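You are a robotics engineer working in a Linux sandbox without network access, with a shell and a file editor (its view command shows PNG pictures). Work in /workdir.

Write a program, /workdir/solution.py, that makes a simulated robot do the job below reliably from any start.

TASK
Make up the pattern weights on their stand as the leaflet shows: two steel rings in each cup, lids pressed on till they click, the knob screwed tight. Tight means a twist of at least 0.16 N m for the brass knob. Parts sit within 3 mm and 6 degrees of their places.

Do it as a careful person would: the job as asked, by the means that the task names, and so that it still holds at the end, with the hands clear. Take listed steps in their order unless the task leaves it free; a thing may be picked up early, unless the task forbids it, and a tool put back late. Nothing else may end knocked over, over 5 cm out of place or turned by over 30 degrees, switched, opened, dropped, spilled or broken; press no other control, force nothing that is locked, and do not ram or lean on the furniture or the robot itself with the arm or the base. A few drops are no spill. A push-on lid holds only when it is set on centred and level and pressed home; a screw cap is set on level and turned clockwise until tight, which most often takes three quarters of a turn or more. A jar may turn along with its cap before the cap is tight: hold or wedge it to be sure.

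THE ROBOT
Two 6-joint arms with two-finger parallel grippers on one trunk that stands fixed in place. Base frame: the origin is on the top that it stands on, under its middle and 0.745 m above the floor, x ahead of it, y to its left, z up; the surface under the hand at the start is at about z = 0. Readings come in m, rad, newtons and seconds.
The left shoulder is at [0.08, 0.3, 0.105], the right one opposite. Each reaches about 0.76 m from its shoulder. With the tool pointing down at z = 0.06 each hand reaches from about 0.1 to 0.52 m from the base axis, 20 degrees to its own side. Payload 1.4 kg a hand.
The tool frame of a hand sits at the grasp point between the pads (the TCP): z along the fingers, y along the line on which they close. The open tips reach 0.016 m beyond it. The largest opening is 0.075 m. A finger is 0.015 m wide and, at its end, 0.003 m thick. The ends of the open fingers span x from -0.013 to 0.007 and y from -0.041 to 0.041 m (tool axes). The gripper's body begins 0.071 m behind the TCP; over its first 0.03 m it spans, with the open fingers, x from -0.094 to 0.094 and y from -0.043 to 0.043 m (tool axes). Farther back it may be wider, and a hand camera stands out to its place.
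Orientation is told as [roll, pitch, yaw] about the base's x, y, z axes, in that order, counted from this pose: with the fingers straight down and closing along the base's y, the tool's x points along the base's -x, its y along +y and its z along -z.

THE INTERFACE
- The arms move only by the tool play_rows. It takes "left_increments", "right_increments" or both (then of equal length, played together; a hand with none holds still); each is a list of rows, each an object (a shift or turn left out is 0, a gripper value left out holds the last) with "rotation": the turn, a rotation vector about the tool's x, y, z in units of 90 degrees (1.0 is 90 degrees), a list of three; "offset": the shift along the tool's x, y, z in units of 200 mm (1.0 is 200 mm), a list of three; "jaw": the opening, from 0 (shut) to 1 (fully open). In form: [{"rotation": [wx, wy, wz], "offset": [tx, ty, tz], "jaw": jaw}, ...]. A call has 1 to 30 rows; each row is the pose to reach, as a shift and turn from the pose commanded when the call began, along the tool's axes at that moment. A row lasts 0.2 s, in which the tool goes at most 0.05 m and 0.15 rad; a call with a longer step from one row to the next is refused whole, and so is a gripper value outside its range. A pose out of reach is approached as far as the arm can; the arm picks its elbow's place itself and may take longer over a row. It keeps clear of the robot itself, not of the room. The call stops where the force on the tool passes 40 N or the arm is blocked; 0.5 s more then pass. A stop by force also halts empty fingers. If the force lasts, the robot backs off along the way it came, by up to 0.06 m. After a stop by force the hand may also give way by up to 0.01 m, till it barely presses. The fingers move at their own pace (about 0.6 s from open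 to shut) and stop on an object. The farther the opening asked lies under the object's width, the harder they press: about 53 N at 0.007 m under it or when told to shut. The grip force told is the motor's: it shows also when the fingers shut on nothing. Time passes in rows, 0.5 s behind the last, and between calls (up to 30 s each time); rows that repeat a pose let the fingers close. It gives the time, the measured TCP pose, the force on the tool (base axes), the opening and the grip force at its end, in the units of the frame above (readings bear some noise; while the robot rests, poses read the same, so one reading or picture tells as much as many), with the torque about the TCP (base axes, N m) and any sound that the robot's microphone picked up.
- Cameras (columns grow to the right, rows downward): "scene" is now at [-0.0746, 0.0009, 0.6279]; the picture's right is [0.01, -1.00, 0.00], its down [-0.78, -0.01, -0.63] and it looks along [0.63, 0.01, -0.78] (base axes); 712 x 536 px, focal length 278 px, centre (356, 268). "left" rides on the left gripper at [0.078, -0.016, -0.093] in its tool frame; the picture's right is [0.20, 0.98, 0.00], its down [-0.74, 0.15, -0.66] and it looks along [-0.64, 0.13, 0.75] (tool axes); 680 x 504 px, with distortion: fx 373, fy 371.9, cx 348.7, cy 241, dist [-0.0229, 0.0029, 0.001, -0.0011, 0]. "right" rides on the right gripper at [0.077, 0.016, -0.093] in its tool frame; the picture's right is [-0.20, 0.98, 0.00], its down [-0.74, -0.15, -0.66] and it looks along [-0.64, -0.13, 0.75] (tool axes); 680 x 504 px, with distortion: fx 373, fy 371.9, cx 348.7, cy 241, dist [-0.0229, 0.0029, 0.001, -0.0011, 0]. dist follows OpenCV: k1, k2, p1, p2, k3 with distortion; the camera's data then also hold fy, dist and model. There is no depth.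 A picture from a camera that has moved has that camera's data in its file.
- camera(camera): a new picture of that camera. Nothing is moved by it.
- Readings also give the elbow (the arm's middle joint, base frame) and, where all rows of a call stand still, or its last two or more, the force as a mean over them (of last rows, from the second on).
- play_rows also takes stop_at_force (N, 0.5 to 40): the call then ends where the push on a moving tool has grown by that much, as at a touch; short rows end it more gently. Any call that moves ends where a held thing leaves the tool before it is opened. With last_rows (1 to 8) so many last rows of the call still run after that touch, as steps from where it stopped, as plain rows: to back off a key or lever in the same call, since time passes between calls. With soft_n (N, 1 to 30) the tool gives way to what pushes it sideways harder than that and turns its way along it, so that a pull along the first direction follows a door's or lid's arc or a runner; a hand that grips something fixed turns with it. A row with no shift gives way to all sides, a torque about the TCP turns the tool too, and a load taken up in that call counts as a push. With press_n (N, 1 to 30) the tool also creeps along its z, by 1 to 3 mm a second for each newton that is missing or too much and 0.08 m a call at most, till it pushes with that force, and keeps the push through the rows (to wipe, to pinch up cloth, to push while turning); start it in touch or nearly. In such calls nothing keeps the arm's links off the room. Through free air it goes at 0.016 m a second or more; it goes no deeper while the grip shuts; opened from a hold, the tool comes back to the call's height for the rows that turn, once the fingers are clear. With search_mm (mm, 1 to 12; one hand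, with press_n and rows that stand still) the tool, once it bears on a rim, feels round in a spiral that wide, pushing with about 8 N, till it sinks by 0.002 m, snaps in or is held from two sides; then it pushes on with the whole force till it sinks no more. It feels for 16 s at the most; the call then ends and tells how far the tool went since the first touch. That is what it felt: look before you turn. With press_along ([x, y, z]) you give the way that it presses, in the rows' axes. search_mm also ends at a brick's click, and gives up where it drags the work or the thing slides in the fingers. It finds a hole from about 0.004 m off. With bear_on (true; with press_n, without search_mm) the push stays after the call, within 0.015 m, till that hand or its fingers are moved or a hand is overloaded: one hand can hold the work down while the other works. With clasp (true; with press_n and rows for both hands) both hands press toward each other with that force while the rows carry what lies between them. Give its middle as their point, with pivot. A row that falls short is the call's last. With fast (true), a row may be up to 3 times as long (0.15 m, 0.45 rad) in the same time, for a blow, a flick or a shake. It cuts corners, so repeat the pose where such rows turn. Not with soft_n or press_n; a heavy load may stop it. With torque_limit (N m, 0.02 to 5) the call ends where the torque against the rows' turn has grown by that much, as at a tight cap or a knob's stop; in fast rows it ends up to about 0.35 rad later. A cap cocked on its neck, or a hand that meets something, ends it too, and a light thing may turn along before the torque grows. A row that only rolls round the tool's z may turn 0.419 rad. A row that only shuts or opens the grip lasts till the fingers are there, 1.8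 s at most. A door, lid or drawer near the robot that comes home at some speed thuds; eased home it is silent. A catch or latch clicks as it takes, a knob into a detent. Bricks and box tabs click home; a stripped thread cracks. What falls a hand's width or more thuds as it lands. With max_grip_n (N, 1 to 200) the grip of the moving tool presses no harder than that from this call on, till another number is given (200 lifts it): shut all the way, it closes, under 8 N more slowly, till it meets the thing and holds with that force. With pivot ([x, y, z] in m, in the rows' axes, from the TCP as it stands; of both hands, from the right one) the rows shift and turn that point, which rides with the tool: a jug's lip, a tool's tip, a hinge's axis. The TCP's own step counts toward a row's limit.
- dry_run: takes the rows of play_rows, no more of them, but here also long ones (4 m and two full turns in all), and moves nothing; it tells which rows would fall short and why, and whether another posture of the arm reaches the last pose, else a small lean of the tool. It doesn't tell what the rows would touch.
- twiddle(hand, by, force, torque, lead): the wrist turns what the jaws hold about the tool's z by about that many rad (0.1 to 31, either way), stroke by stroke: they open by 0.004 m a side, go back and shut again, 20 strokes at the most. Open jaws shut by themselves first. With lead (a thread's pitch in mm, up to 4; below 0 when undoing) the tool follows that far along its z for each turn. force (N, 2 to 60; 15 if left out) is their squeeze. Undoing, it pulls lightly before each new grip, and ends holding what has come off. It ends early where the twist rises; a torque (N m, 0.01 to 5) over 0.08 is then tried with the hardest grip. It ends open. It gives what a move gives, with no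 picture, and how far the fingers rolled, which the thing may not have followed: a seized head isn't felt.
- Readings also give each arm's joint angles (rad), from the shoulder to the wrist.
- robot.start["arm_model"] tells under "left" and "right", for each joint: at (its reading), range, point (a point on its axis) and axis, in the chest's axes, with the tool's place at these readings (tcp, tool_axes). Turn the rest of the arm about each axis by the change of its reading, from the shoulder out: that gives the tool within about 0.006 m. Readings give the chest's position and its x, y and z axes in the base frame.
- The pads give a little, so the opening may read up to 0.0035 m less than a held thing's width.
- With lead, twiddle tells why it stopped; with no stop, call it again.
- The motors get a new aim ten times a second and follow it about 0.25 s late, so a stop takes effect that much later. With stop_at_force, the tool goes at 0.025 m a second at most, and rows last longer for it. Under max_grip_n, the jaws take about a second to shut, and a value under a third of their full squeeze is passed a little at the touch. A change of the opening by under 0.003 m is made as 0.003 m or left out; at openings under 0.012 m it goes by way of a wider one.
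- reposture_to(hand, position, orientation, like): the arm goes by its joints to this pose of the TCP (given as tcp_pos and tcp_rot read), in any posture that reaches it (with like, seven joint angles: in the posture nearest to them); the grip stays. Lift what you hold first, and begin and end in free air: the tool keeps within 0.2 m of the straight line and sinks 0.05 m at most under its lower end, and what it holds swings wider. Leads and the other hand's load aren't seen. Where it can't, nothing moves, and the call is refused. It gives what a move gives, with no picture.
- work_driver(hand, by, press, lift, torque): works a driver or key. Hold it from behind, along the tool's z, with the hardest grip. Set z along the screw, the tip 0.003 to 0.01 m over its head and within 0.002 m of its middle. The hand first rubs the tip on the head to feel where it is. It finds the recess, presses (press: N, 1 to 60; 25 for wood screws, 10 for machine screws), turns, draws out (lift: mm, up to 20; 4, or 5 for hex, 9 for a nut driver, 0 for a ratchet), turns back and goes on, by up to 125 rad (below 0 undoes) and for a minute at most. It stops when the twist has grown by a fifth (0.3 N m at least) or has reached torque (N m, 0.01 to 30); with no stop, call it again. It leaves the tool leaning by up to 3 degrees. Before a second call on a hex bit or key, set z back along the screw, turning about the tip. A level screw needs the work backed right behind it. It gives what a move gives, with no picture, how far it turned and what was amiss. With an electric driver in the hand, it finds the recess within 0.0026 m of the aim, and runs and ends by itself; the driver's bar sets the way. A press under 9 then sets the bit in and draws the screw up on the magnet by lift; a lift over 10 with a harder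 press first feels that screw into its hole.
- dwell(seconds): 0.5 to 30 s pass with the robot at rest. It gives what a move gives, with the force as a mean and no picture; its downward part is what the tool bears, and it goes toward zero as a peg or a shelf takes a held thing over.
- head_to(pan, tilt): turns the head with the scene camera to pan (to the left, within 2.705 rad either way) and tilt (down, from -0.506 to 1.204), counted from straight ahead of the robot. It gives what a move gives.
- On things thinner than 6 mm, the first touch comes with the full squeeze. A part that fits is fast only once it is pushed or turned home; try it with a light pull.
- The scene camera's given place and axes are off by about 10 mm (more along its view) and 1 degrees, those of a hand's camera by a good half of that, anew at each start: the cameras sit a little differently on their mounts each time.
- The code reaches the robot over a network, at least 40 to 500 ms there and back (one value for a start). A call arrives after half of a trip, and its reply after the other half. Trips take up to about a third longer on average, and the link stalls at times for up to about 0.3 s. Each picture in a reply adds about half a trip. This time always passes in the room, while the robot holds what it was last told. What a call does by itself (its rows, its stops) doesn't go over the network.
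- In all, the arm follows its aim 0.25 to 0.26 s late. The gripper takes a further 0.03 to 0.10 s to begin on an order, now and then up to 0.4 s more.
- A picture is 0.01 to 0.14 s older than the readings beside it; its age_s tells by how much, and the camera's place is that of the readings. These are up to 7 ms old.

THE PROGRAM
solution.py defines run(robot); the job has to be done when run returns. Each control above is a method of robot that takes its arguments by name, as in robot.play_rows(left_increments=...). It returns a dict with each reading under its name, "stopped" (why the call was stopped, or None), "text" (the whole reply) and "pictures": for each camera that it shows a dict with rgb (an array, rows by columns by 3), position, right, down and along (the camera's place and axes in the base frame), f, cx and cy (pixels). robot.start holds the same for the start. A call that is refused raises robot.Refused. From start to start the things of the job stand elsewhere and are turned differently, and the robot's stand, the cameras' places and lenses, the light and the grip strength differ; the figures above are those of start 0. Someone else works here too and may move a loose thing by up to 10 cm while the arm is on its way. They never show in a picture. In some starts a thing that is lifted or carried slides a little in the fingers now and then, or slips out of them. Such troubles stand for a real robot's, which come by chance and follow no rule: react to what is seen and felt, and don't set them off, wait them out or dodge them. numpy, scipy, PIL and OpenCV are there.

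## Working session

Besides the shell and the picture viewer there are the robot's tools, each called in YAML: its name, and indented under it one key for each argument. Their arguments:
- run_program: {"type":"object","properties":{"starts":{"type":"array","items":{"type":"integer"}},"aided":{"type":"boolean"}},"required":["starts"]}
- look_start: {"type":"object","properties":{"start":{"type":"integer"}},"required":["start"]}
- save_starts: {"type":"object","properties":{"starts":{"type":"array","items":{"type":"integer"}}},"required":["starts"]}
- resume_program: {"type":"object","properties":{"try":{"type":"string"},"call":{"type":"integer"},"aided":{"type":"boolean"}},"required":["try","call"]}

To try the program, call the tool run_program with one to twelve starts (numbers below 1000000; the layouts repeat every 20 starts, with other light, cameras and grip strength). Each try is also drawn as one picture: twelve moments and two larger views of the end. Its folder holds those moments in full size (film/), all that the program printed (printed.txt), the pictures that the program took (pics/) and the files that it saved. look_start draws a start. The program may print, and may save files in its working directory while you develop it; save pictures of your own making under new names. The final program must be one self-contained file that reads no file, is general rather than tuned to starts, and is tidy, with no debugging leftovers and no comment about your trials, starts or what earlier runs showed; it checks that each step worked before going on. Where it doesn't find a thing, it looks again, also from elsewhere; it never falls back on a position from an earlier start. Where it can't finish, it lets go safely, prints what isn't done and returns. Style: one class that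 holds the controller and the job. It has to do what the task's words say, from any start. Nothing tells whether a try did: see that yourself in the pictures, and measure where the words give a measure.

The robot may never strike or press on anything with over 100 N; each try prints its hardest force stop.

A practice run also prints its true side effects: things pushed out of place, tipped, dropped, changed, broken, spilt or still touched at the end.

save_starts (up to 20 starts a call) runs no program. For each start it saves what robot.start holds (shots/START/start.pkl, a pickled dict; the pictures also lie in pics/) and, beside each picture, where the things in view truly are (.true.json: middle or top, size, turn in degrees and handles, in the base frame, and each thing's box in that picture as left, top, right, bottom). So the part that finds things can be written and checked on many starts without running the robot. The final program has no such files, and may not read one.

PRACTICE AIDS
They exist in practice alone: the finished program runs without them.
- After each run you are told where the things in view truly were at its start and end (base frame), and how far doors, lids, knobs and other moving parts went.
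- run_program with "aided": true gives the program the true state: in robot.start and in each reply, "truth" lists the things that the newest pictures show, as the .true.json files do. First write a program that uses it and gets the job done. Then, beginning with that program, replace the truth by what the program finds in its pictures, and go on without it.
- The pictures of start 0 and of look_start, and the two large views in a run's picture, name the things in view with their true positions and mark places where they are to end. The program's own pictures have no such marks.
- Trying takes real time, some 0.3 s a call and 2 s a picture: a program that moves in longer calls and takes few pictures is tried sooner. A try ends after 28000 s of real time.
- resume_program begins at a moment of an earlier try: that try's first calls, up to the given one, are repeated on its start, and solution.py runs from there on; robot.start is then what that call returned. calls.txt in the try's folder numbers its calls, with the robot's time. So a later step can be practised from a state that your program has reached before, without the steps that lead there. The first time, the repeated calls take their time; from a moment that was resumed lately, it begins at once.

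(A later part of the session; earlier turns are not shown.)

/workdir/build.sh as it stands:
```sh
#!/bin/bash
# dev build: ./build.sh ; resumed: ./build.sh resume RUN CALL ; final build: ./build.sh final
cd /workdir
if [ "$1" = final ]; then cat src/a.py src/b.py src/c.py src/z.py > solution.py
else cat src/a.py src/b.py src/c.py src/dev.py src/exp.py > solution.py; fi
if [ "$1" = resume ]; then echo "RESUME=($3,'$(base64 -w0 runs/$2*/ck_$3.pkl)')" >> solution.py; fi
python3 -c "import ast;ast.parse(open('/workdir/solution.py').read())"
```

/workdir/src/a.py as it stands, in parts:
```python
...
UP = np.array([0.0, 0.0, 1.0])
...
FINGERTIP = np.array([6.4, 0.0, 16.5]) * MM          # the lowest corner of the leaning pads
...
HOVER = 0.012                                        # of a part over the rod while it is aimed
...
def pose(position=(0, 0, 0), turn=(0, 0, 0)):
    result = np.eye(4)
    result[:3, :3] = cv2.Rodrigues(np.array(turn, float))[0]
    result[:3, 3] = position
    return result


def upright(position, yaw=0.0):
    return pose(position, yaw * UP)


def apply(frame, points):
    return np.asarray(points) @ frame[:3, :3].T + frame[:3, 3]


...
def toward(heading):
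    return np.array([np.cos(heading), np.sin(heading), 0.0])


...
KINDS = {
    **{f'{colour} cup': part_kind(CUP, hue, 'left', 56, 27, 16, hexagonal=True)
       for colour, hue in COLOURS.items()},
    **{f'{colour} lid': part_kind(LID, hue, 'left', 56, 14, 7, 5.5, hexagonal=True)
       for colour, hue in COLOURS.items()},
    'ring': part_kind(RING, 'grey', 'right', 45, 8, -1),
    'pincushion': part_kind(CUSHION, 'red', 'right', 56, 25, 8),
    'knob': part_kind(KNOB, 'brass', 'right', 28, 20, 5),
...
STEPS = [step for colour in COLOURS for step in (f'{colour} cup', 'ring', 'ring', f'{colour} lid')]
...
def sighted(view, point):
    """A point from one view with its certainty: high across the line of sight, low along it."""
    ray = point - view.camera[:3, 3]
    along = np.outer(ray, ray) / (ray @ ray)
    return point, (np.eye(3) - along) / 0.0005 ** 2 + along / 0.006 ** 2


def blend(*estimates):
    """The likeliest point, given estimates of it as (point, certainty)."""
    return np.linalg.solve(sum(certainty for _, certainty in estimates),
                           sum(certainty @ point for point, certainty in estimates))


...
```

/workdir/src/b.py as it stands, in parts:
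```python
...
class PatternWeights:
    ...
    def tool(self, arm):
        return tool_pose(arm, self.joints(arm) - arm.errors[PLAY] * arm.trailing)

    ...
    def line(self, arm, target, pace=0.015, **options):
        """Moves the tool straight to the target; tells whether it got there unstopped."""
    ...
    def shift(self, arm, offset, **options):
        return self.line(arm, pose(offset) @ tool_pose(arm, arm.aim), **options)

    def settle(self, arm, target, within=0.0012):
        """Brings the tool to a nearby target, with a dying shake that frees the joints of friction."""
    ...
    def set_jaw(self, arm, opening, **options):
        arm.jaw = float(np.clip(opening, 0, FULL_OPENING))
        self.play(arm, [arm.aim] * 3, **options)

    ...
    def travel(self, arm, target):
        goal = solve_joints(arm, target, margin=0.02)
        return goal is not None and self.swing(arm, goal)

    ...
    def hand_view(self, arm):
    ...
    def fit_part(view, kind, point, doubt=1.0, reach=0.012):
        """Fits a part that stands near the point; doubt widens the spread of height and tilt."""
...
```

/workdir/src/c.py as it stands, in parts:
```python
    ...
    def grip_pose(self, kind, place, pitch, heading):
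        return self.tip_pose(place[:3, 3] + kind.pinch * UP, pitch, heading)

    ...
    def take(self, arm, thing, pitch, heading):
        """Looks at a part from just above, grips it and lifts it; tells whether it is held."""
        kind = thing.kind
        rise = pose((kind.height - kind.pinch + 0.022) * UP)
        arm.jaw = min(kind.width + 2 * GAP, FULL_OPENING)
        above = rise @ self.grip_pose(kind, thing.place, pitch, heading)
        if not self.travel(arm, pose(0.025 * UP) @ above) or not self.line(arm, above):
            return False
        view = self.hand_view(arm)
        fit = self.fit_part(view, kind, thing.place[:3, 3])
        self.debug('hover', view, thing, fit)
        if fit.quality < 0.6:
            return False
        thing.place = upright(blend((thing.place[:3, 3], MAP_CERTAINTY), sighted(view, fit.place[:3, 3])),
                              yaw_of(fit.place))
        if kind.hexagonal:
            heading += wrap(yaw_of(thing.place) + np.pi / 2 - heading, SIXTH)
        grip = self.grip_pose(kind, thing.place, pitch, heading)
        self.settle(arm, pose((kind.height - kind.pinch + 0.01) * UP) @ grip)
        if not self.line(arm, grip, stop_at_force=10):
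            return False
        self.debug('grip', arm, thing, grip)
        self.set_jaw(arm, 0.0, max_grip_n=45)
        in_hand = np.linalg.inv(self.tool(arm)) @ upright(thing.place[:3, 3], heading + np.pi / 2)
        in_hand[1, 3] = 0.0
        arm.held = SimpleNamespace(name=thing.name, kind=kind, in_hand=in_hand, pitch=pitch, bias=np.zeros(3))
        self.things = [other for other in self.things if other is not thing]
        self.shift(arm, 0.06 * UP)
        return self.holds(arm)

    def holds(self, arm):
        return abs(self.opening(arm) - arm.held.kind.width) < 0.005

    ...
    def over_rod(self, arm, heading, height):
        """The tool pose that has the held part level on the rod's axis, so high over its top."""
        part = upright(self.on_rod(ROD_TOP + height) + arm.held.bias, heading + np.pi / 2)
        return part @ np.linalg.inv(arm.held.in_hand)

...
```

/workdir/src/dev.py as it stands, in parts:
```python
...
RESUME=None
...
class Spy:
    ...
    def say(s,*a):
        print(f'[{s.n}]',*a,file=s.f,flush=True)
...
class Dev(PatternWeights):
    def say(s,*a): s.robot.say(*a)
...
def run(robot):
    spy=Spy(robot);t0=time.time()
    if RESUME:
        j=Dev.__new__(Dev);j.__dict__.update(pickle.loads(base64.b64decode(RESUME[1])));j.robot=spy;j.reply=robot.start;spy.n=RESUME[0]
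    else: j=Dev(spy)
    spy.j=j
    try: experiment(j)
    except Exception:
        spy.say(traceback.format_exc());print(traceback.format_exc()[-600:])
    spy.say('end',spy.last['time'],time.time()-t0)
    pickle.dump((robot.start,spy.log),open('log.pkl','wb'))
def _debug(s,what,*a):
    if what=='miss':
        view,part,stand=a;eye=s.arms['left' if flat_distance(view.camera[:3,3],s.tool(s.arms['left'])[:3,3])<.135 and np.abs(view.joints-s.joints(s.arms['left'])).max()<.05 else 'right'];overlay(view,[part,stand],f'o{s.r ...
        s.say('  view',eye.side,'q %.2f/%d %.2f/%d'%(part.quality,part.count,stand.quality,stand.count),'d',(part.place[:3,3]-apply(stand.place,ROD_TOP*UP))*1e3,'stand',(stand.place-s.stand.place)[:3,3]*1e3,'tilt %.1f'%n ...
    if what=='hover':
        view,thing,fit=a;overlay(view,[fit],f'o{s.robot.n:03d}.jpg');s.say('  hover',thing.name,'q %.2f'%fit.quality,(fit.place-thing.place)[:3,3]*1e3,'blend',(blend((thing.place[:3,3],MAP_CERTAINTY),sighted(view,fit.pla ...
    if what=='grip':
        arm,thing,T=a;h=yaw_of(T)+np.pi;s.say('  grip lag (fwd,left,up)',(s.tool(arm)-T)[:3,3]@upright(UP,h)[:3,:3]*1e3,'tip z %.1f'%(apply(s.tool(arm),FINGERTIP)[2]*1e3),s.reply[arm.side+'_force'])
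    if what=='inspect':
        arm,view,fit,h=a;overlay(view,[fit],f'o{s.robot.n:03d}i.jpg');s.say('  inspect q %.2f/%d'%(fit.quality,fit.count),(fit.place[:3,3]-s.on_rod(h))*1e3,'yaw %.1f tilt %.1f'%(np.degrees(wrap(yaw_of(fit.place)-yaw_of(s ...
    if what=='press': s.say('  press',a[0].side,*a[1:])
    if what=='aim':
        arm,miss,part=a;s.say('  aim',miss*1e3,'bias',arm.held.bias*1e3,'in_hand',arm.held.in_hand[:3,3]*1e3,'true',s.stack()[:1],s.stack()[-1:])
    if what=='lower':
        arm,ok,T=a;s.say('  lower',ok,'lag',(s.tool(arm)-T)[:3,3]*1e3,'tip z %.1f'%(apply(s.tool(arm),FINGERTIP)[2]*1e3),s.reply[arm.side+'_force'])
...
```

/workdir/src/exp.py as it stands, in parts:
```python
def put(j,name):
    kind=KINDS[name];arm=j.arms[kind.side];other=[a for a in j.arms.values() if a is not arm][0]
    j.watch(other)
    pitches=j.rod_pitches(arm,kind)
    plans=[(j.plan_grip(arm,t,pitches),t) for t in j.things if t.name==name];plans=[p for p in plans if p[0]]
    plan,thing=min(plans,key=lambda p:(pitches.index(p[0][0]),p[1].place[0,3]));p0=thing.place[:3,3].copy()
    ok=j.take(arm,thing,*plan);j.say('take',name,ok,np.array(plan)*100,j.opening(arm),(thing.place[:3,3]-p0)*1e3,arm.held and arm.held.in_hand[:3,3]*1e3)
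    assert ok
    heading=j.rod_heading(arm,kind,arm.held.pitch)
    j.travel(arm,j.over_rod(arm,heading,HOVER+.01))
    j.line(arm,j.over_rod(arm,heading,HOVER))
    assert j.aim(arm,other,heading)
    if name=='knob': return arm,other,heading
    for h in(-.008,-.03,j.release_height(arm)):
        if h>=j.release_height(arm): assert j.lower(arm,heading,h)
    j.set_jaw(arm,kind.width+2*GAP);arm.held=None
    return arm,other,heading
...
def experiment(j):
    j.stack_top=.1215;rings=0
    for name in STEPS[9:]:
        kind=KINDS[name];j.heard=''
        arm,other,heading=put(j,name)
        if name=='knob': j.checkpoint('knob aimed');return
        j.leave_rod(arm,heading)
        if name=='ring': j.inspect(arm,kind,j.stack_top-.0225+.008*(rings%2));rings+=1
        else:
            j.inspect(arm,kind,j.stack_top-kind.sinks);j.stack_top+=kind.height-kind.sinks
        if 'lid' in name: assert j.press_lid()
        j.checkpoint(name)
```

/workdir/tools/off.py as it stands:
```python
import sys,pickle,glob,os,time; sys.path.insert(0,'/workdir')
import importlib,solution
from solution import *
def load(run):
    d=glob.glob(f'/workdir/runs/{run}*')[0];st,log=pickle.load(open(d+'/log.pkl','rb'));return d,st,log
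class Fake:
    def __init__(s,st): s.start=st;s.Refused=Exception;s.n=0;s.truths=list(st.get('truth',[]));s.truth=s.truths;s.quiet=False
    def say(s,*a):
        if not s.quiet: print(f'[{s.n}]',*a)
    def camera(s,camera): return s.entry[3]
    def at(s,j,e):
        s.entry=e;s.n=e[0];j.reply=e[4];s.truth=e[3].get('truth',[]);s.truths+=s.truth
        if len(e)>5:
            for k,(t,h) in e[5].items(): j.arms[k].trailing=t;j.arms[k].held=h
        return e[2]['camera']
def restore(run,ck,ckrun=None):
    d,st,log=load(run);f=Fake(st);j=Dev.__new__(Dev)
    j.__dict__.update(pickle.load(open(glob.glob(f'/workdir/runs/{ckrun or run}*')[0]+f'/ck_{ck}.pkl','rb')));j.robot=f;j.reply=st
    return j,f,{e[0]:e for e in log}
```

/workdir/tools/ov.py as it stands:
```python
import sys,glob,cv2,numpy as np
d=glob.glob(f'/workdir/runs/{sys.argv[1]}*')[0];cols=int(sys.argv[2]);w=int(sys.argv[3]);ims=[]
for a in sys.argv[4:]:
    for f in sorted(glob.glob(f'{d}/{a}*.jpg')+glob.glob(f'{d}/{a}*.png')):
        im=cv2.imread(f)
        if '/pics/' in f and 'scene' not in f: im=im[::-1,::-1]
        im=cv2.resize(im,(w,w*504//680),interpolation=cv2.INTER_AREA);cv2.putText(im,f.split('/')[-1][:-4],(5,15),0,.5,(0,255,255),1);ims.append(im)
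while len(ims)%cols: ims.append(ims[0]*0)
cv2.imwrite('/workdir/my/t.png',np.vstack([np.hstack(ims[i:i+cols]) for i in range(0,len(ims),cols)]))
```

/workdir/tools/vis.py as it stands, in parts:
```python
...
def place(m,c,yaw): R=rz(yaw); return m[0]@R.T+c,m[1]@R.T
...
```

```bash
cd /workdir && grep -E "hover|grip lag|take |aim " runs/021_start17/log.txt runs/016_start17/log.txt runs/014_start17/log.txt | cut -c1-230
```

```text
runs/021_start17/log.txt:[141]   hover white lid q 0.99 [1.  0.3 1.3] blend [1.2 0.4 0.9]
runs/021_start17/log.txt:[145]   grip lag (fwd,left,up) [-0.8  0.9  0.2] tip z 13.1 [-0.6, 0.2, 0.7]
runs/021_start17/log.txt:[147] take white lid True [62.  15.9] 0.0548 [1.2 0.4 0.9] [ 8.5  0.  21.7]
runs/021_start17/log.txt:[154]   aim [-0.4 -1.6 10.8] bias [-1.   0.4  1. ] in_hand [ 8.3 -0.6 21.5] true (array([258.,  34., 183.]), -137.0, 1)
runs/021_start17/log.txt:[181]   hover wooden cup q 0.86 [ 1.6 -0.5  1.3] blend [1.6 0.4 0.6]
runs/021_start17/log.txt:[185]   grip lag (fwd,left,up) [-1.   0.2 -0.7] tip z 20.9 [-0.8, 1.0, 0.4]
runs/021_start17/log.txt:[187] take wooden cup True [ 76.  120.5] 0.0552 [1.6 0.4 0.6] [16.6  0.  27.4]
runs/021_start17/log.txt:[193]   aim [ 0.3  0.1 12.3] bias [-0.6  0.1  1.1] in_hand [15.5 -0.3 27.4] true (array([259.,  35.,  37.]), 163.0, 0)
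runs/021_start17/log.txt:[205]   hover ring q 0.66 [0.3 2.1 0.5] blend [-0.1  1.7  0.6]
runs/021_start17/log.txt:[207]   grip lag (fwd,left,up) [-0.6 -0.1 -2.1] tip z 4.5 [-0.2, -0.9, 0.7]
runs/021_start17/log.txt:[209] take ring True [70.  61.2] 0.0424 [-0.1  1.7  0.6] [ 5.2  0.  15.7]
runs/021_start17/log.txt:[215]   aim [ 0.8  2.9 11.4] bias [ 0.1 -3.3  1.9] in_hand [ 5.1  0.8 16.3] true (array([259.,  38., 181.]), -75.0, 3)
runs/021_start17/log.txt:[230]   hover ring q 0.67 [0.8 1.1 1.2] blend [1.3 0.6 0.6]
runs/021_start17/log.txt:[234]   grip lag (fwd,left,up) [-0.8 -0.6 -1.1] tip z 5.5 [0.3, -0.4, 1.3]
runs/021_start17/log.txt:[236] take ring True [ 70.  -50.5] 0.0424 [1.3 0.6 0.6] [ 6.   0.  16.4]
runs/021_start17/log.txt:[242]   aim [ 0.2  2.8 11.7] bias [-1.6 -4.8  2.8] in_hand [ 5.1  0.6 16.3] true (array([259.,  35.,  67.]), -75.0, 0)
runs/021_start17/log.txt:[257]   hover wooden lid q 0.94 [ 1.1 -0.   0.6] blend [ 0.8 -0.1  0.5]
runs/021_start17/log.txt:[260]   grip lag (fwd,left,up) [-0.4 -0.4 -0.2] tip z 12.3 [-0.9, 0.1, 0.7]
runs/021_start17/log.txt:[262] take wooden lid True [70.  15.8] 0.0548 [ 0.8 -0.1  0.5] [ 9.9  0.  21.2]
runs/021_start17/log.txt:[269]   aim [ 0.4 -1.  12.6] bias [-1.1  1.3  1.2] in_hand [ 9.8 -0.4 21.2] true (array([259.,  35.,  52.]), -137.0, 0)
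runs/021_start17/log.txt:[292]   hover purple cup q 0.89 [0.5 0.1 0.5] blend [0.5 0.3 0.3]
runs/021_start17/log.txt:[295]   grip lag (fwd,left,up) [ 0.4  2.  -1.4] tip z 19.9 [0.2, 0.3, 1.0]
runs/021_start17/log.txt:[297] take purple cup True [ 70.  120.6] 0.0552 [0.5 0.3 0.3] [15.9  0.  27.3]
runs/021_start17/log.txt:[304]   aim [ 1.1  0.1 12.5] bias [-2.   0.3  1. ] in_hand [15.1 -0.3 27.4] true (array([259.,  35.,  37.]), 163.0, 0)
runs/021_start17/log.txt:[318]   hover ring q 0.81 [ 5.8  1.4 -1.6] blend [1.1 0.8 0.7]
runs/021_start17/log.txt:[322]   grip lag (fwd,left,up) [-1.5 -0.2 -1.2] tip z 5.5 [-0.4, -0.7, 1.0]
runs/021_start17/log.txt:[324] take ring True [70.  21.6] 0.0424 [1.1 0.8 0.7] [ 4.5  0.  16.8]
runs/016_start17/log.txt:[66]   hover ring q 0.75 [-2.7  3.3  2.1] blend [0.2 0.5 0.1]
runs/016_start17/log.txt:[69]   grip lag (fwd,left,up) [ 0.2 -0.3 -0.4] tip z 5.6 [-0.8, 0.8, 1.3]
runs/016_start17/log.txt:[71] take ring True [ 76.  -62.6] 0.0436 [0.2 0.5 0.1] [ 7.3  0.  16.1]
runs/016_start17/log.txt:[78]   aim [-0.7  1.  10.5] bias [ 0.8 -0.7  1.5] in_hand [ 6.6  0.6 15.8] true (array([257.,  36., 180.]), -1.0, 4)
runs/016_start17/log.txt:[82]   aim [ 0.1  1.  12. ] bias [ 0.8 -1.   1.1] in_hand [ 6.3  0.6 16. ] true (array([258.,  36., 181.]), -1.0, 2)
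runs/016_start17/log.txt:[85]   aim [-0.2 -0.2 11.5] bias [ 1.3 -1.1  0.8] in_hand [ 6.   0.5 16.2] true (array([258.,  35., 181.]), -1.0, 2)
runs/016_start17/log.txt:[90]   aim [ 1.   0.7 11.7] bias [ 1.3 -1.   1. ] in_hand [ 5.8  0.6 16.4] true (array([260.,  36., 181.]), -1.0, 1)
runs/016_start17/log.txt:[102]   hover ring q 0.80 [ 3.2  0.8 -1.2] blend [0.6 1.4 0. ]
runs/016_start17/log.txt:[106]   grip lag (fwd,left,up) [-0.7  0.7 -0.4] tip z 5.6 [0.6, -0.1, 0.6]
runs/016_start17/log.txt:[108] take ring True [ 76.  -12.4] 0.0436 [0.6 1.4 0. ] [ 6.4  0.  16.6]
runs/016_start17/log.txt:[115]   aim [-0.8  0.  11.3] bias [ 2.  -1.4  1.2] in_hand [ 5.7  0.7 16.7] true (array([257.,  35., 180.]), -30.0, 3)
runs/016_start17/log.txt:[120]   aim [ 0.3 -1.7 10.6] bias [ 1.4 -0.7  1.5] in_hand [ 5.4  0.6 16.9] true (array([259.,  34., 180.]), -30.0, 2)
runs/016_start17/log.txt:[125]   aim [ 0.2  1.5 12.4] bias [ 1.5 -1.1  1.1] in_hand [ 5.1  0.5 17.2] true (array([259.,  36., 182.]), -30.0, 2)
runs/016_start17/log.txt:[139]   hover white lid q 0.99 [1.  0.3 1.1] blend [1.1 0.3 0.8]
runs/016_start17/log.txt:[143]   grip lag (fwd,left,up) [-1.1 -0.6 -1.3] tip z 11.5 [0.3, -1.0, 1.0]
runs/016_start17/log.txt:[145] take white lid True [62.  15.9] 0.0548 [1.1 0.3 0.8] [ 8.3  0.  21.7]
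runs/016_start17/log.txt:[152]   aim [ 0.7 -1.1 10.4] bias [-1.5 -0.1  0.9] in_hand [ 8.1 -0.5 21.5] true (array([259.,  34., 182.]), -137.0, 1)
runs/014_start17/log.txt:[43] take white cup True [ 70. 121.] 0.0552 [-1.1  1.4 -0. ] [15.9  0.  27.4]
runs/014_start17/log.txt:[51]   aim [ 0.7  0.1 12.4] bias [-0.5 -0.6 -0.4] in_hand [15.3 -0.1 27.9] true (array([259.,  34., 191.]), 163.0, 2)
runs/014_start17/log.txt:[71] take ring False [ 76.  -62.6] 0.0 [-2.7  3.8  2.4] [ 4.4  0.  16.3]
```

```bash
cd /workdir && python3 tools/ov.py 022 2 680 o318 o344 o328r o328l && python3 - <<'E'
import sys;sys.path.insert(0,'tools')
from off import *
d,st,log=load('022')
for e in log:
    print(e[0],e[2],[(t['name'],np.round(np.array(t['centre'])*1e3,1).tolist(),t['yaw']) for t in e[3].get('truth',[]) if 'ring' in t['name'] and 'pin' not in t['name'] or 'tray' in t['name']])
E
```

```text
318 {'camera': 'right'} [('steel ring', [258.0, 35.0, 67.0], -74.0), ('steel ring', [366.0, -164.0, 9.0], -97.0), ('steel ring', [259.0, 35.0, 40.0], -30.0), ('steel ring', [357.0, -235.0, 9.0], -97.0), ('steel ring', [259.0, 35.0, 75.0], -15.0), ('ring tray', [309.0, -263.0, 7.0], -97.0), ('cup tray', [301.0, 345.0, 7.0], -81.0)]
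327 {'camera': 'right'} [('steel ring', [258.0, 35.0, 67.0], -74.0), ('steel ring', [366.0, -164.0, 9.0], -97.0), ('steel ring', [259.0, 35.0, 40.0], -30.0), ('steel ring', [258.0, 36.0, 170.0], -48.0), ('steel ring', [259.0, 35.0, 75.0], -15.0), ('cup tray', [301.0, 345.0, 7.0], -81.0)]
328 {'camera': 'left'} [('steel ring', [258.0, 35.0, 67.0], -74.0), ('steel ring', [366.0, -164.0, 9.0], -97.0), ('steel ring', [259.0, 35.0, 40.0], -30.0), ('steel ring', [258.0, 36.0, 170.0], -48.0), ('steel ring', [259.0, 35.0, 75.0], -15.0), ('cup tray', [301.0, 345.0, 7.0], -81.0)]
340 {'camera': 'right'} [('steel ring', [258.0, 35.0, 67.0], -74.0), ('steel ring', [366.0, -164.0, 9.0], -97.0), ('steel ring', [259.0, 35.0, 40.0], -30.0), ('steel ring', [259.0, 34.0, 102.0], -48.0), ('steel ring', [259.0, 35.0, 75.0], -15.0), ('cup tray', [301.0, 345.0, 7.0], -81.0), ('ring tray', [309.0, -263.0, 7.0], -97.0)]
344 {'camera': 'right'} [('steel ring', [258.0, 35.0, 67.0], -74.0), ('steel ring', [366.0, -164.0, 9.0], -97.0), ('steel ring', [259.0, 35.0, 40.0], -30.0), ('steel ring', [259.0, 34.0, 102.0], -48.0), ('steel ring', [259.0, 35.0, 75.0], -15.0), ('ring tray', [309.0, -263.0, 7.0], -97.0), ('cup tray', [301.0, 345.0, 7.0], -81.0)]
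```

View /workdir/my/t.png

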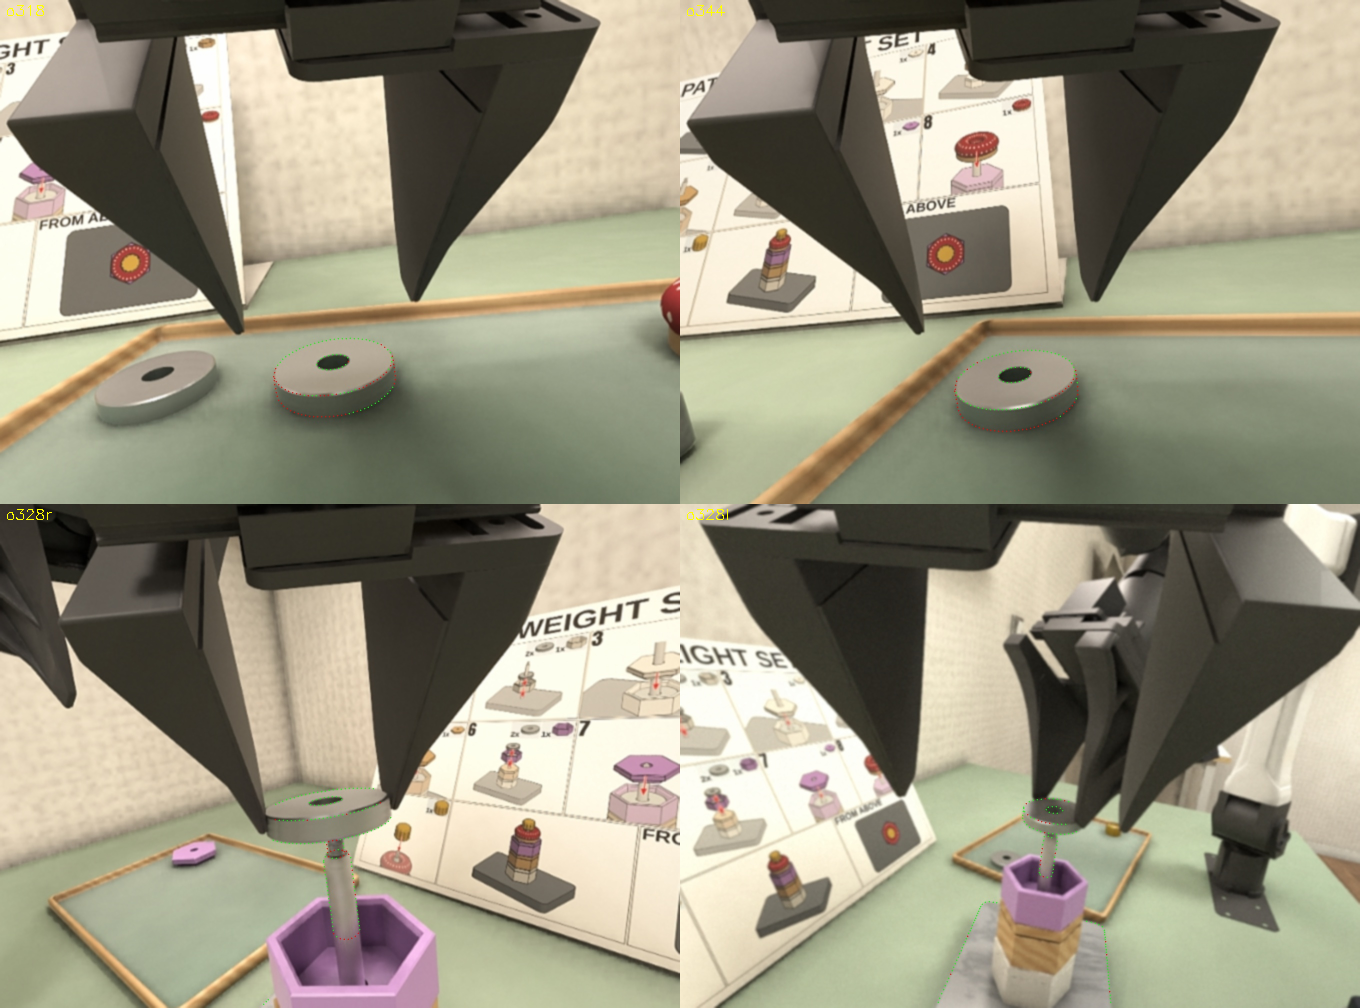

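```bash
cd /workdir && python3 - <<'E'
import json,glob,numpy as np
np.set_printoptions(suppress=True,precision=1,linewidth=200)
for s in range(20):
    f=glob.glob(f'shots/{s}/pics/*scene*.true.json')[0];T=json.load(open(f))
    T=T if isinstance(T,list) else T.get('things',T)
    if s==0: print([ (t['name'],t['size']) for t in T])
    trays=[t for t in T if 'tray' in t['name']];out={}
    for t in T:
        if 'tray' in t['name'] or 'stand' in t['name'] or 'leaf' in t['name']: continue
        best=None
        for tr in trays:
            a=np.radians(tr['yaw']);d=np.array(t['centre'][:2])-tr['centre'][:2];u=np.array([d@[np.cos(a),np.sin(a)],d@[-np.sin(a),np.cos(a)]])
            m=(np.array(tr['size'][:2])/2-np.abs(u)).min()-t['size'][0]/2
            best=m if best is None else max(best,m)
        out.setdefault(t['name'].split()[-1],[]).append(best*1e3)
    print(s,{k:round(min(v)) for k,v in out.items()})
E
```

```text
[('weight stand', [0.19, 0.13, 0.165]), ('weight cup', [0.056, 0.065, 0.027]), ('steel ring', [0.045, 0.045, 0.008]), ('steel ring', [0.045, 0.045, 0.008]), ('weight cup', [0.056, 0.065, 0.027]), ('steel ring', [0.045, 0.045, 0.008]), ('steel ring', [0.045, 0.045, 0.008]), ('weight cup', [0.056, 0.065, 0.027]), ('steel ring', [0.045, 0.045, 0.008]), ('steel ring', [0.045, 0.045, 0.008]), ('ring pincushion', [0.056, 0.056, 0.025]), ('weight lid', [0.056, 0.065, 0.014]), ('weight lid', [0.056, 0.065, 0.014]), ('weight lid', [0.056, 0.065, 0.014]), ('brass knob', [0.028, 0.027, 0.02]), ('ring tray', [0.3, 0.22, 0.013])]
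0 {'cup': -596, 'ring': 22, 'pincushion': 14, 'lid': -579, 'knob': 28}
1 {'cup': 30, 'ring': -482, 'pincushion': -556, 'lid': 30, 'knob': -527}
2 {'cup': 30, 'ring': 23, 'pincushion': 13, 'lid': 30, 'knob': 27}
3 {'cup': 30, 'ring': 22, 'pincushion': 14, 'lid': 29}
4 {'cup': 30, 'ring': -490, 'pincushion': -534, 'lid': 29, 'knob': -547}
5 {'cup': 30, 'ring': 23, 'pincushion': 14, 'lid': 29, 'knob': 28}
6 {'cup': 29, 'ring': 22, 'pincushion': 14, 'lid': 30}
7 {'cup': 29, 'ring': -494, 'pincushion': -561, 'lid': 29, 'knob': -554}
8 {'cup': 30, 'ring': -520, 'pincushion': -593, 'lid': 30, 'knob': -557}
9 {'cup': 30, 'ring': 23, 'pincushion': 14, 'lid': 30}
10 {'cup': -522, 'ring': 23, 'pincushion': 14, 'lid': -568, 'knob': 28}
11 {'cup': -523, 'ring': 23, 'pincushion': 14, 'lid': -539, 'knob': 29}
12 {'cup': 30, 'ring': 21, 'pincushion': 14, 'lid': 30, 'knob': 29}
13 {'cup': 30, 'ring': 22, 'pincushion': 15, 'lid': 29, 'knob': 29}
14 {'cup': 30, 'ring': 22, 'pincushion': 15, 'lid': 29}
15 {'cup': 29, 'ring': -517, 'pincushion': -554, 'lid': 30, 'knob': -573}
16 {'cup': 30, 'ring': -473, 'pincushion': -530, 'lid': 30, 'knob': -533}
17 {'cup': 30, 'ring': 22, 'pincushion': 15, 'lid': 30, 'knob': 28}
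18 {'cup': -593, 'ring': 22, 'pincushion': 15, 'lid': -569, 'knob': 28}
19 {'cup': 30, 'ring': -516, 'pincushion': -589, 'lid': 29, 'knob': -576}
```

```bash
cd /workdir && python3 - <<'E'
import re
p='src/c.py';s=open(p).read()
old=s[s.index("        grip = self.grip_pose(kind, thing.place, pitch, heading)\n        self.settle(arm, pose((kind.height"):s.index("        self.set_jaw(arm, 0.0, max_grip_n=45)")]
new='''        if not self.straddle(arm, thing, pitch, heading):
            return False
'''
s=s.replace(old,new)
s=s.replace('''    def holds(self, arm):''','''    def straddle(self, arm, thing, pitch, heading):
        """Lowers the open fingers each side of a part.

        Beside a flat part they rest on the floor, which shows how deep it lies and so how far ahead.
        """
        kind = thing.kind
        for _ in range(3):
            grip = self.grip_pose(kind, thing.place, pitch, heading)
            self.settle(arm, pose((kind.height - kind.pinch + 0.01) * UP) @ grip)
            if not self.line(arm, pose(-0.004 * UP * (kind.pinch == 0)) @ grip, stop_at_force=10):
                return False
            self.debug('grip', arm, thing, grip)
            tip = apply(self.tool(arm), FINGERTIP)
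            if tip[2] > thing.place[2, 3] + kind.pinch + 0.0045:
                return False
            if kind.pinch > 0:
                return True
            view = self.hand_view(arm)
            fit = self.fit_part(view, kind, thing.place[:3, 3])
            self.debug('hover', view, thing, fit)
            if fit.quality < 0.55:
                return False
            thing.place = upright(blend(sighted(view, fit.place[:3, 3]), (tip, np.outer(UP, UP) / 0.0003 ** 2)))
            self.debug('say', 'ahead', (thing.place[:3, 3] - tip) @ upright(UP, heading)[:3, :3] * 1e3)
            if abs((thing.place[:3, 3] - tip) @ toward(heading)) < 0.002:
                return True
            self.shift(arm, 0.01 * UP)
        return False

    def holds(self, arm):''')
open(p,'w').write(s)
p='src/a.py';s=open(p).read()
s=s.replace("45, 8, -1)","45, 8, 0)").replace("56, 25, 8)","56, 25, 10)")
open(p,'w').write(s)
p='src/dev.py';s=open(p).read()
s=s.replace("j.robot=spy;j.reply=robot.start;spy.n=RESUME[0]\n","j.robot=spy;j.reply=robot.start;spy.n=RESUME[0]\n")
s=s.replace("    spy.j=j\n","    spy.j=j\n    for t in j.things: t.kind=KINDS[t.name]\n")
s=s.replace("    if what=='press':","    if what=='say': s.say('  ',*a)\n    if what=='press':")
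open(p,'w').write(s)
p='src/exp.py';s=open(p).read()
s=s.replace("j.travel(arm,j.over_rod(arm,heading,HOVER+.01))\n    j.line(arm,j.over_rod(arm,heading,HOVER))","j.travel(arm,j.over_rod(arm,heading,HOVER+.015))\n    j.settle(arm,j.over_rod(arm,heading,HOVER),.003)")
s=s.replace("rings=0\n    for name in STEPS[9:]","rings=1\n    for name in STEPS[10:]")
open(p,'w').write(s)
E
./build.sh resume 022 340
```

```text
(no output)
```

resume_program:
  try: "022_start17"
  call: 340
  aided: true

```text
start 17: the program ran to its end; ended at 1320 s after 102 calls; force stops 0; side effects: weights knob is still touched; picture: runs/023_start17/film.png
truly, at the start (base frame, m): weight stand middle [0.338, 0.038, 0.083], turned -100.0 degrees; weight cup middle [0.267, 0.246, 0.018], turned -81.0 degrees; steel ring middle [0.271, -0.152, 0.009], turned -97.0 degrees; steel ring middle [0.366, -0.164, 0.009], turned -97.0 degrees; steel ring middle [0.263, -0.224, 0.009], turned -97.0 degrees; steel ring middle [0.357, -0.235, 0.009], turned -97.0 degrees; weight cup middle [0.252, 0.337, 0.018], turned -81.0 degrees; steel ring middle [0.254, -0.295, 0.009], turned -97.0 degrees; steel ring middle [0.348, -0.307, 0.009], turned -97.0 degrees; ring pincushion middle [0.34, -0.375, 0.018], turned -97.0 degrees; weight lid middle [0.35, 0.353, 0.012], turned -81.0 degrees; weight lid middle [0.366, 0.262, 0.012], turned -81.0 degrees; weight lid middle [0.335, 0.444, 0.012], turned -81.0 degrees; brass knob middle [0.246, -0.364, 0.015], turned -97.0 degrees; cup tray middle [0.301, 0.345, 0.007], turned -81.0 degrees; ring tray middle [0.308, -0.263, 0.007], turned -97.0 degrees
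truly, at the end (base frame, m): weight stand middle [0.259, 0.035, 0.083], turned -78.0 degrees; weight cup middle [0.259, 0.035, 0.037], turned 163.0 degrees; weight cup middle [0.258, 0.035, 0.072], turned 165.0 degrees; weight cup middle [0.259, 0.034, 0.108], turned 163.0 degrees; ring pincushion middle [0.259, 0.034, 0.143], turned -21.0 degrees; weight lid middle [0.259, 0.035, 0.052], turned -137.0 degrees; weight lid middle [0.258, 0.034, 0.087], turned -136.0 degrees; weight lid middle [0.259, 0.034, 0.123], turned -137.0 degrees; brass knob middle [0.258, 0.035, 0.186], turned 20.0 degrees; cup tray middle [0.301, 0.345, 0.007], turned -81.0 degrees; pattern weight set leaflet middle [0.566, 0.048, 0.133], turned -86.0 degrees; ring tray middle [0.309, -0.263, 0.007], turned -97.0 degrees
```

```bash
cd /workdir && cat runs/023_start17/log.txt | cut -c1-280; python3 tools/ov.py 023 3 450 o3 o4
```

```text
[344]   hover ring q 0.65 [ 3.   2.1 -0.9] blend [0.4 1.2 0.4]
[345]   settle 1 [1.1 0.3 0.1]
[346]   grip lag (fwd,left,up) [ 0.4  1.1 -3. ] tip z 2.5 [-0.2, -0.1, 1.9]
[347]   hover ring q 0.82 [ 3.4  2.  -2.1] blend [-0.4  0.7 -0.7]
[347]    ahead [ 5.7 -1.   0. ]
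[350]   settle 2 [0.3 0.9 0.1]
[351]   grip lag (fwd,left,up) [ 1.5  0.2 -0.5] tip z 2.2 [-0.2, -0.3, 2.2]
[352]   hover ring q 0.79 [-1.5 -1.4  0.4] blend [ 0.1 -0.8 -0.1]
[352]    ahead [-1.3 -1.2  0. ]
[354] take ring True [70.  42.4] 0.0436 [ 6.8  3.1 -2.8] [ 7.9  0.  15.2]
[357]   settle 1 [ 0.3 -0.2 -1.1]
[359]   view right q 0.95/112 0.71/79 d [-2.   0.7  9.4] stand [0.4 0.1 1.6] tilt 0.9
[359]   view left q 0.80/41 0.97/104 d [-3.3  1.6 10.7] stand [-1.9 -1.8  0. ] tilt 0.7
[359]   aim [-2.8 -0.4  9.9] bias [2.7 0.5 1. ] in_hand [ 7.9  0.4 15.3] true [('stand', 259, 35, 83, -78.0, 0)] [('ring', 256, 35, 179, -61.0, 1)]
[360]   settle 1 [-0.2  0.1 -0.9]
[361]   lower True lag [-0.1 -0.2 -1. ] tip z 157.0 [0.3, 1.5, -0.3]
[362]   lower True lag [0.4 0.7 0.3] tip z 136.3 [0.3, 1.7, 0.0]
[363]   lower True lag [0.3 1.  0.1] tip z 124.6 [1.0, 0.6, -0.4]
[369]   inspect q 1.00/26 [ 0.9 -0.7 -2.9] yaw 1.1 tilt 0.5 [('stand', 259, 35, 83, -78.0, 0)] [('ring', 259, 35, 102, -47.0, 0), ('cup', 259, 34, 108, 163.0, 0), ('ring', 259, 35, 110, -61.0, 0)]
[369] checkpoint ring 1092.5
[373]   hover purple lid q 0.97 [1.6 0.2 2.3] blend [1.9 0.3 1.6]
[376]   settle 3 [ 0.4 -0.5  0.1]
[377]   grip lag (fwd,left,up) [-1.3  0.  -0.2] tip z 13.4 [0.0, 0.3, 1.1]
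[379] take purple lid True [70.  15.7] 0.0548 [1.9 0.3 1.6] [ 8.   0.  21.3]
[382]   settle 1 [-0.1  0.9  1.9]
[384]   view left q 0.72/138 0.71/79 d [ 0.4  1.1 13.2] stand [-0.9 -0.8  0.9] tilt 0.9
[384]   view right q 0.85/53 0.94/118 d [ 0.1 -0.5 13.5] stand [ 0.2  0.3 -0.2] tilt 0.5
[384]   aim [ 0.8  0.7 13. ] bias [-1.  -0.2  1.1] in_hand [ 7.8 -0.3 21.2] true [('stand', 259, 35, 83, -78.0, 0)] [('lid', 259, 36, 185, -137.0, 1)]
[387]   settle 3 [0.3 0.1 0.5]
[388]   lower True lag [-0.2  0.8 -0.5] tip z 162.1 [1.4, 0.2, 0.5]
[389]   lower True lag [0.4 0.3 0. ] tip z 140.7 [0.4, -1.2, 0.0]
[390]   lower True lag [0.3 0.3 0. ] tip z 123.7 [0.6, -0.5, 1.1]
[395]   inspect q 1.00/114 [-0.4 -0.8  0.9] yaw 0.2 tilt 0.8 [('stand', 259, 35, 83, -78.0, 0)] [('cup', 259, 34, 108, 163.0, 0), ('ring', 259, 35, 110, -61.0, 0), ('lid', 259, 34, 123, -137.0, 0)]
[395]   press left 0.6 -0.9425629857305654 (19, 22, 25, 28)
[398]   settle 1 [0.9 0.2 0.7]
[400]   ! play_rows {} None ['heard: snap']
[402] checkpoint purple lid 1191.7
[406]   hover pincushion q 0.90 [ 1.5 -1.5  2.1] blend [ 1.7 -1.5  1.4]
[409]   settle 3 [-0.  -0.3  0.5]
[410]   grip lag (fwd,left,up) [-1.7 -0.3 -1. ] tip z 15.4 [0.0, -0.9, 0.4]
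[412] take pincushion True [ 70.  -26.5] 0.0536 [ 1.7 -1.5  1.4] [10.9  0.  24. ]
[414]   settle 1 [-0.1  0.  -0.4]
[416]   view right q 0.85/88 0.72/61 d [-1.7  0.5 10.5] stand [1.1 0.5 0.6] tilt 0.6
[416]   view left q 0.89/44 0.95/96 d [-0.8  6.3 10.9] stand [-1.9 -1.7  0. ] tilt 1.2
[416]   aim [-0.   2.6  9.6] bias [-0.3 -2.4  2. ] in_hand [10.8  0.3 24.1] true [('stand', 259, 35, 83, -78.0, 0)] [('pincushion', 258, 38, 187, -21.0, 2)]
[418]   settle 2 [ 0.7 -0.3 -0.5]
[419]   lower True lag [ 0.1 -0.6 -1.7] tip z 165.9 [0.1, 1.7, 0.5]
[420]   lower True lag [-0.5  0.5 -0.6] tip z 145.0 [0.6, 0.7, 0.9]
[421]   lower True lag [-0.6  0.2 -0.6] tip z 142.0 [1.4, 0.4, 0.9]
[426]   inspect q 0.60/81 [ 0.6 -2.1 -2.4] yaw 1.0 tilt 1.2 [('stand', 259, 35, 83, -78.0, 0)] [('ring', 259, 35, 110, -61.0, 0), ('lid', 259, 34, 123, -137.0, 0), ('pincushion', 259, 34, 143, -21.0, 0)]
[426] checkpoint pincushion 1260.6
[429]   hover knob q 0.75 [0.7 0.  2. ] blend [ 1.1 -0.9  1. ]
[432]   settle 3 [-0.1  0.4 -0.3]
[433]   grip lag (fwd,left,up) [-0.7 -0.9 -1.6] tip z 9.3 [-0.6, -0.5, 0.6]
[435] take knob True [ 70.  -98.3] 0.0264 [ 1.1 -0.9  1. ] [ 7.6  0.  18.8]
[438]   settle 2 [-0.7 -1.1 -1.3]
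[440]   view right q 0.91/35 0.60/43 d [-3.7 -1.8 11.3] stand [2.4 1.3 1. ] tilt 3.7
[440]   view left q 0.79/19 0.94/90 d [-2.9  1.4 12.2] stand [-1.9 -2.2 -0.3] tilt 3.7
[440]   aim [-2.6 -0.7 11.2] bias [2.1 0.5 0.9] in_hand [ 5.9  0.3 18.5] true [('stand', 259, 35, 83, -78.0, 0)] [('knob', 256, 35, 186, 21.0, 2)]
[442]   settle 2 [-0.3 -0.1 -0.9]
[442] checkpoint knob aimed 1319.8
[442] end 1319.8 177.39148998260498
```

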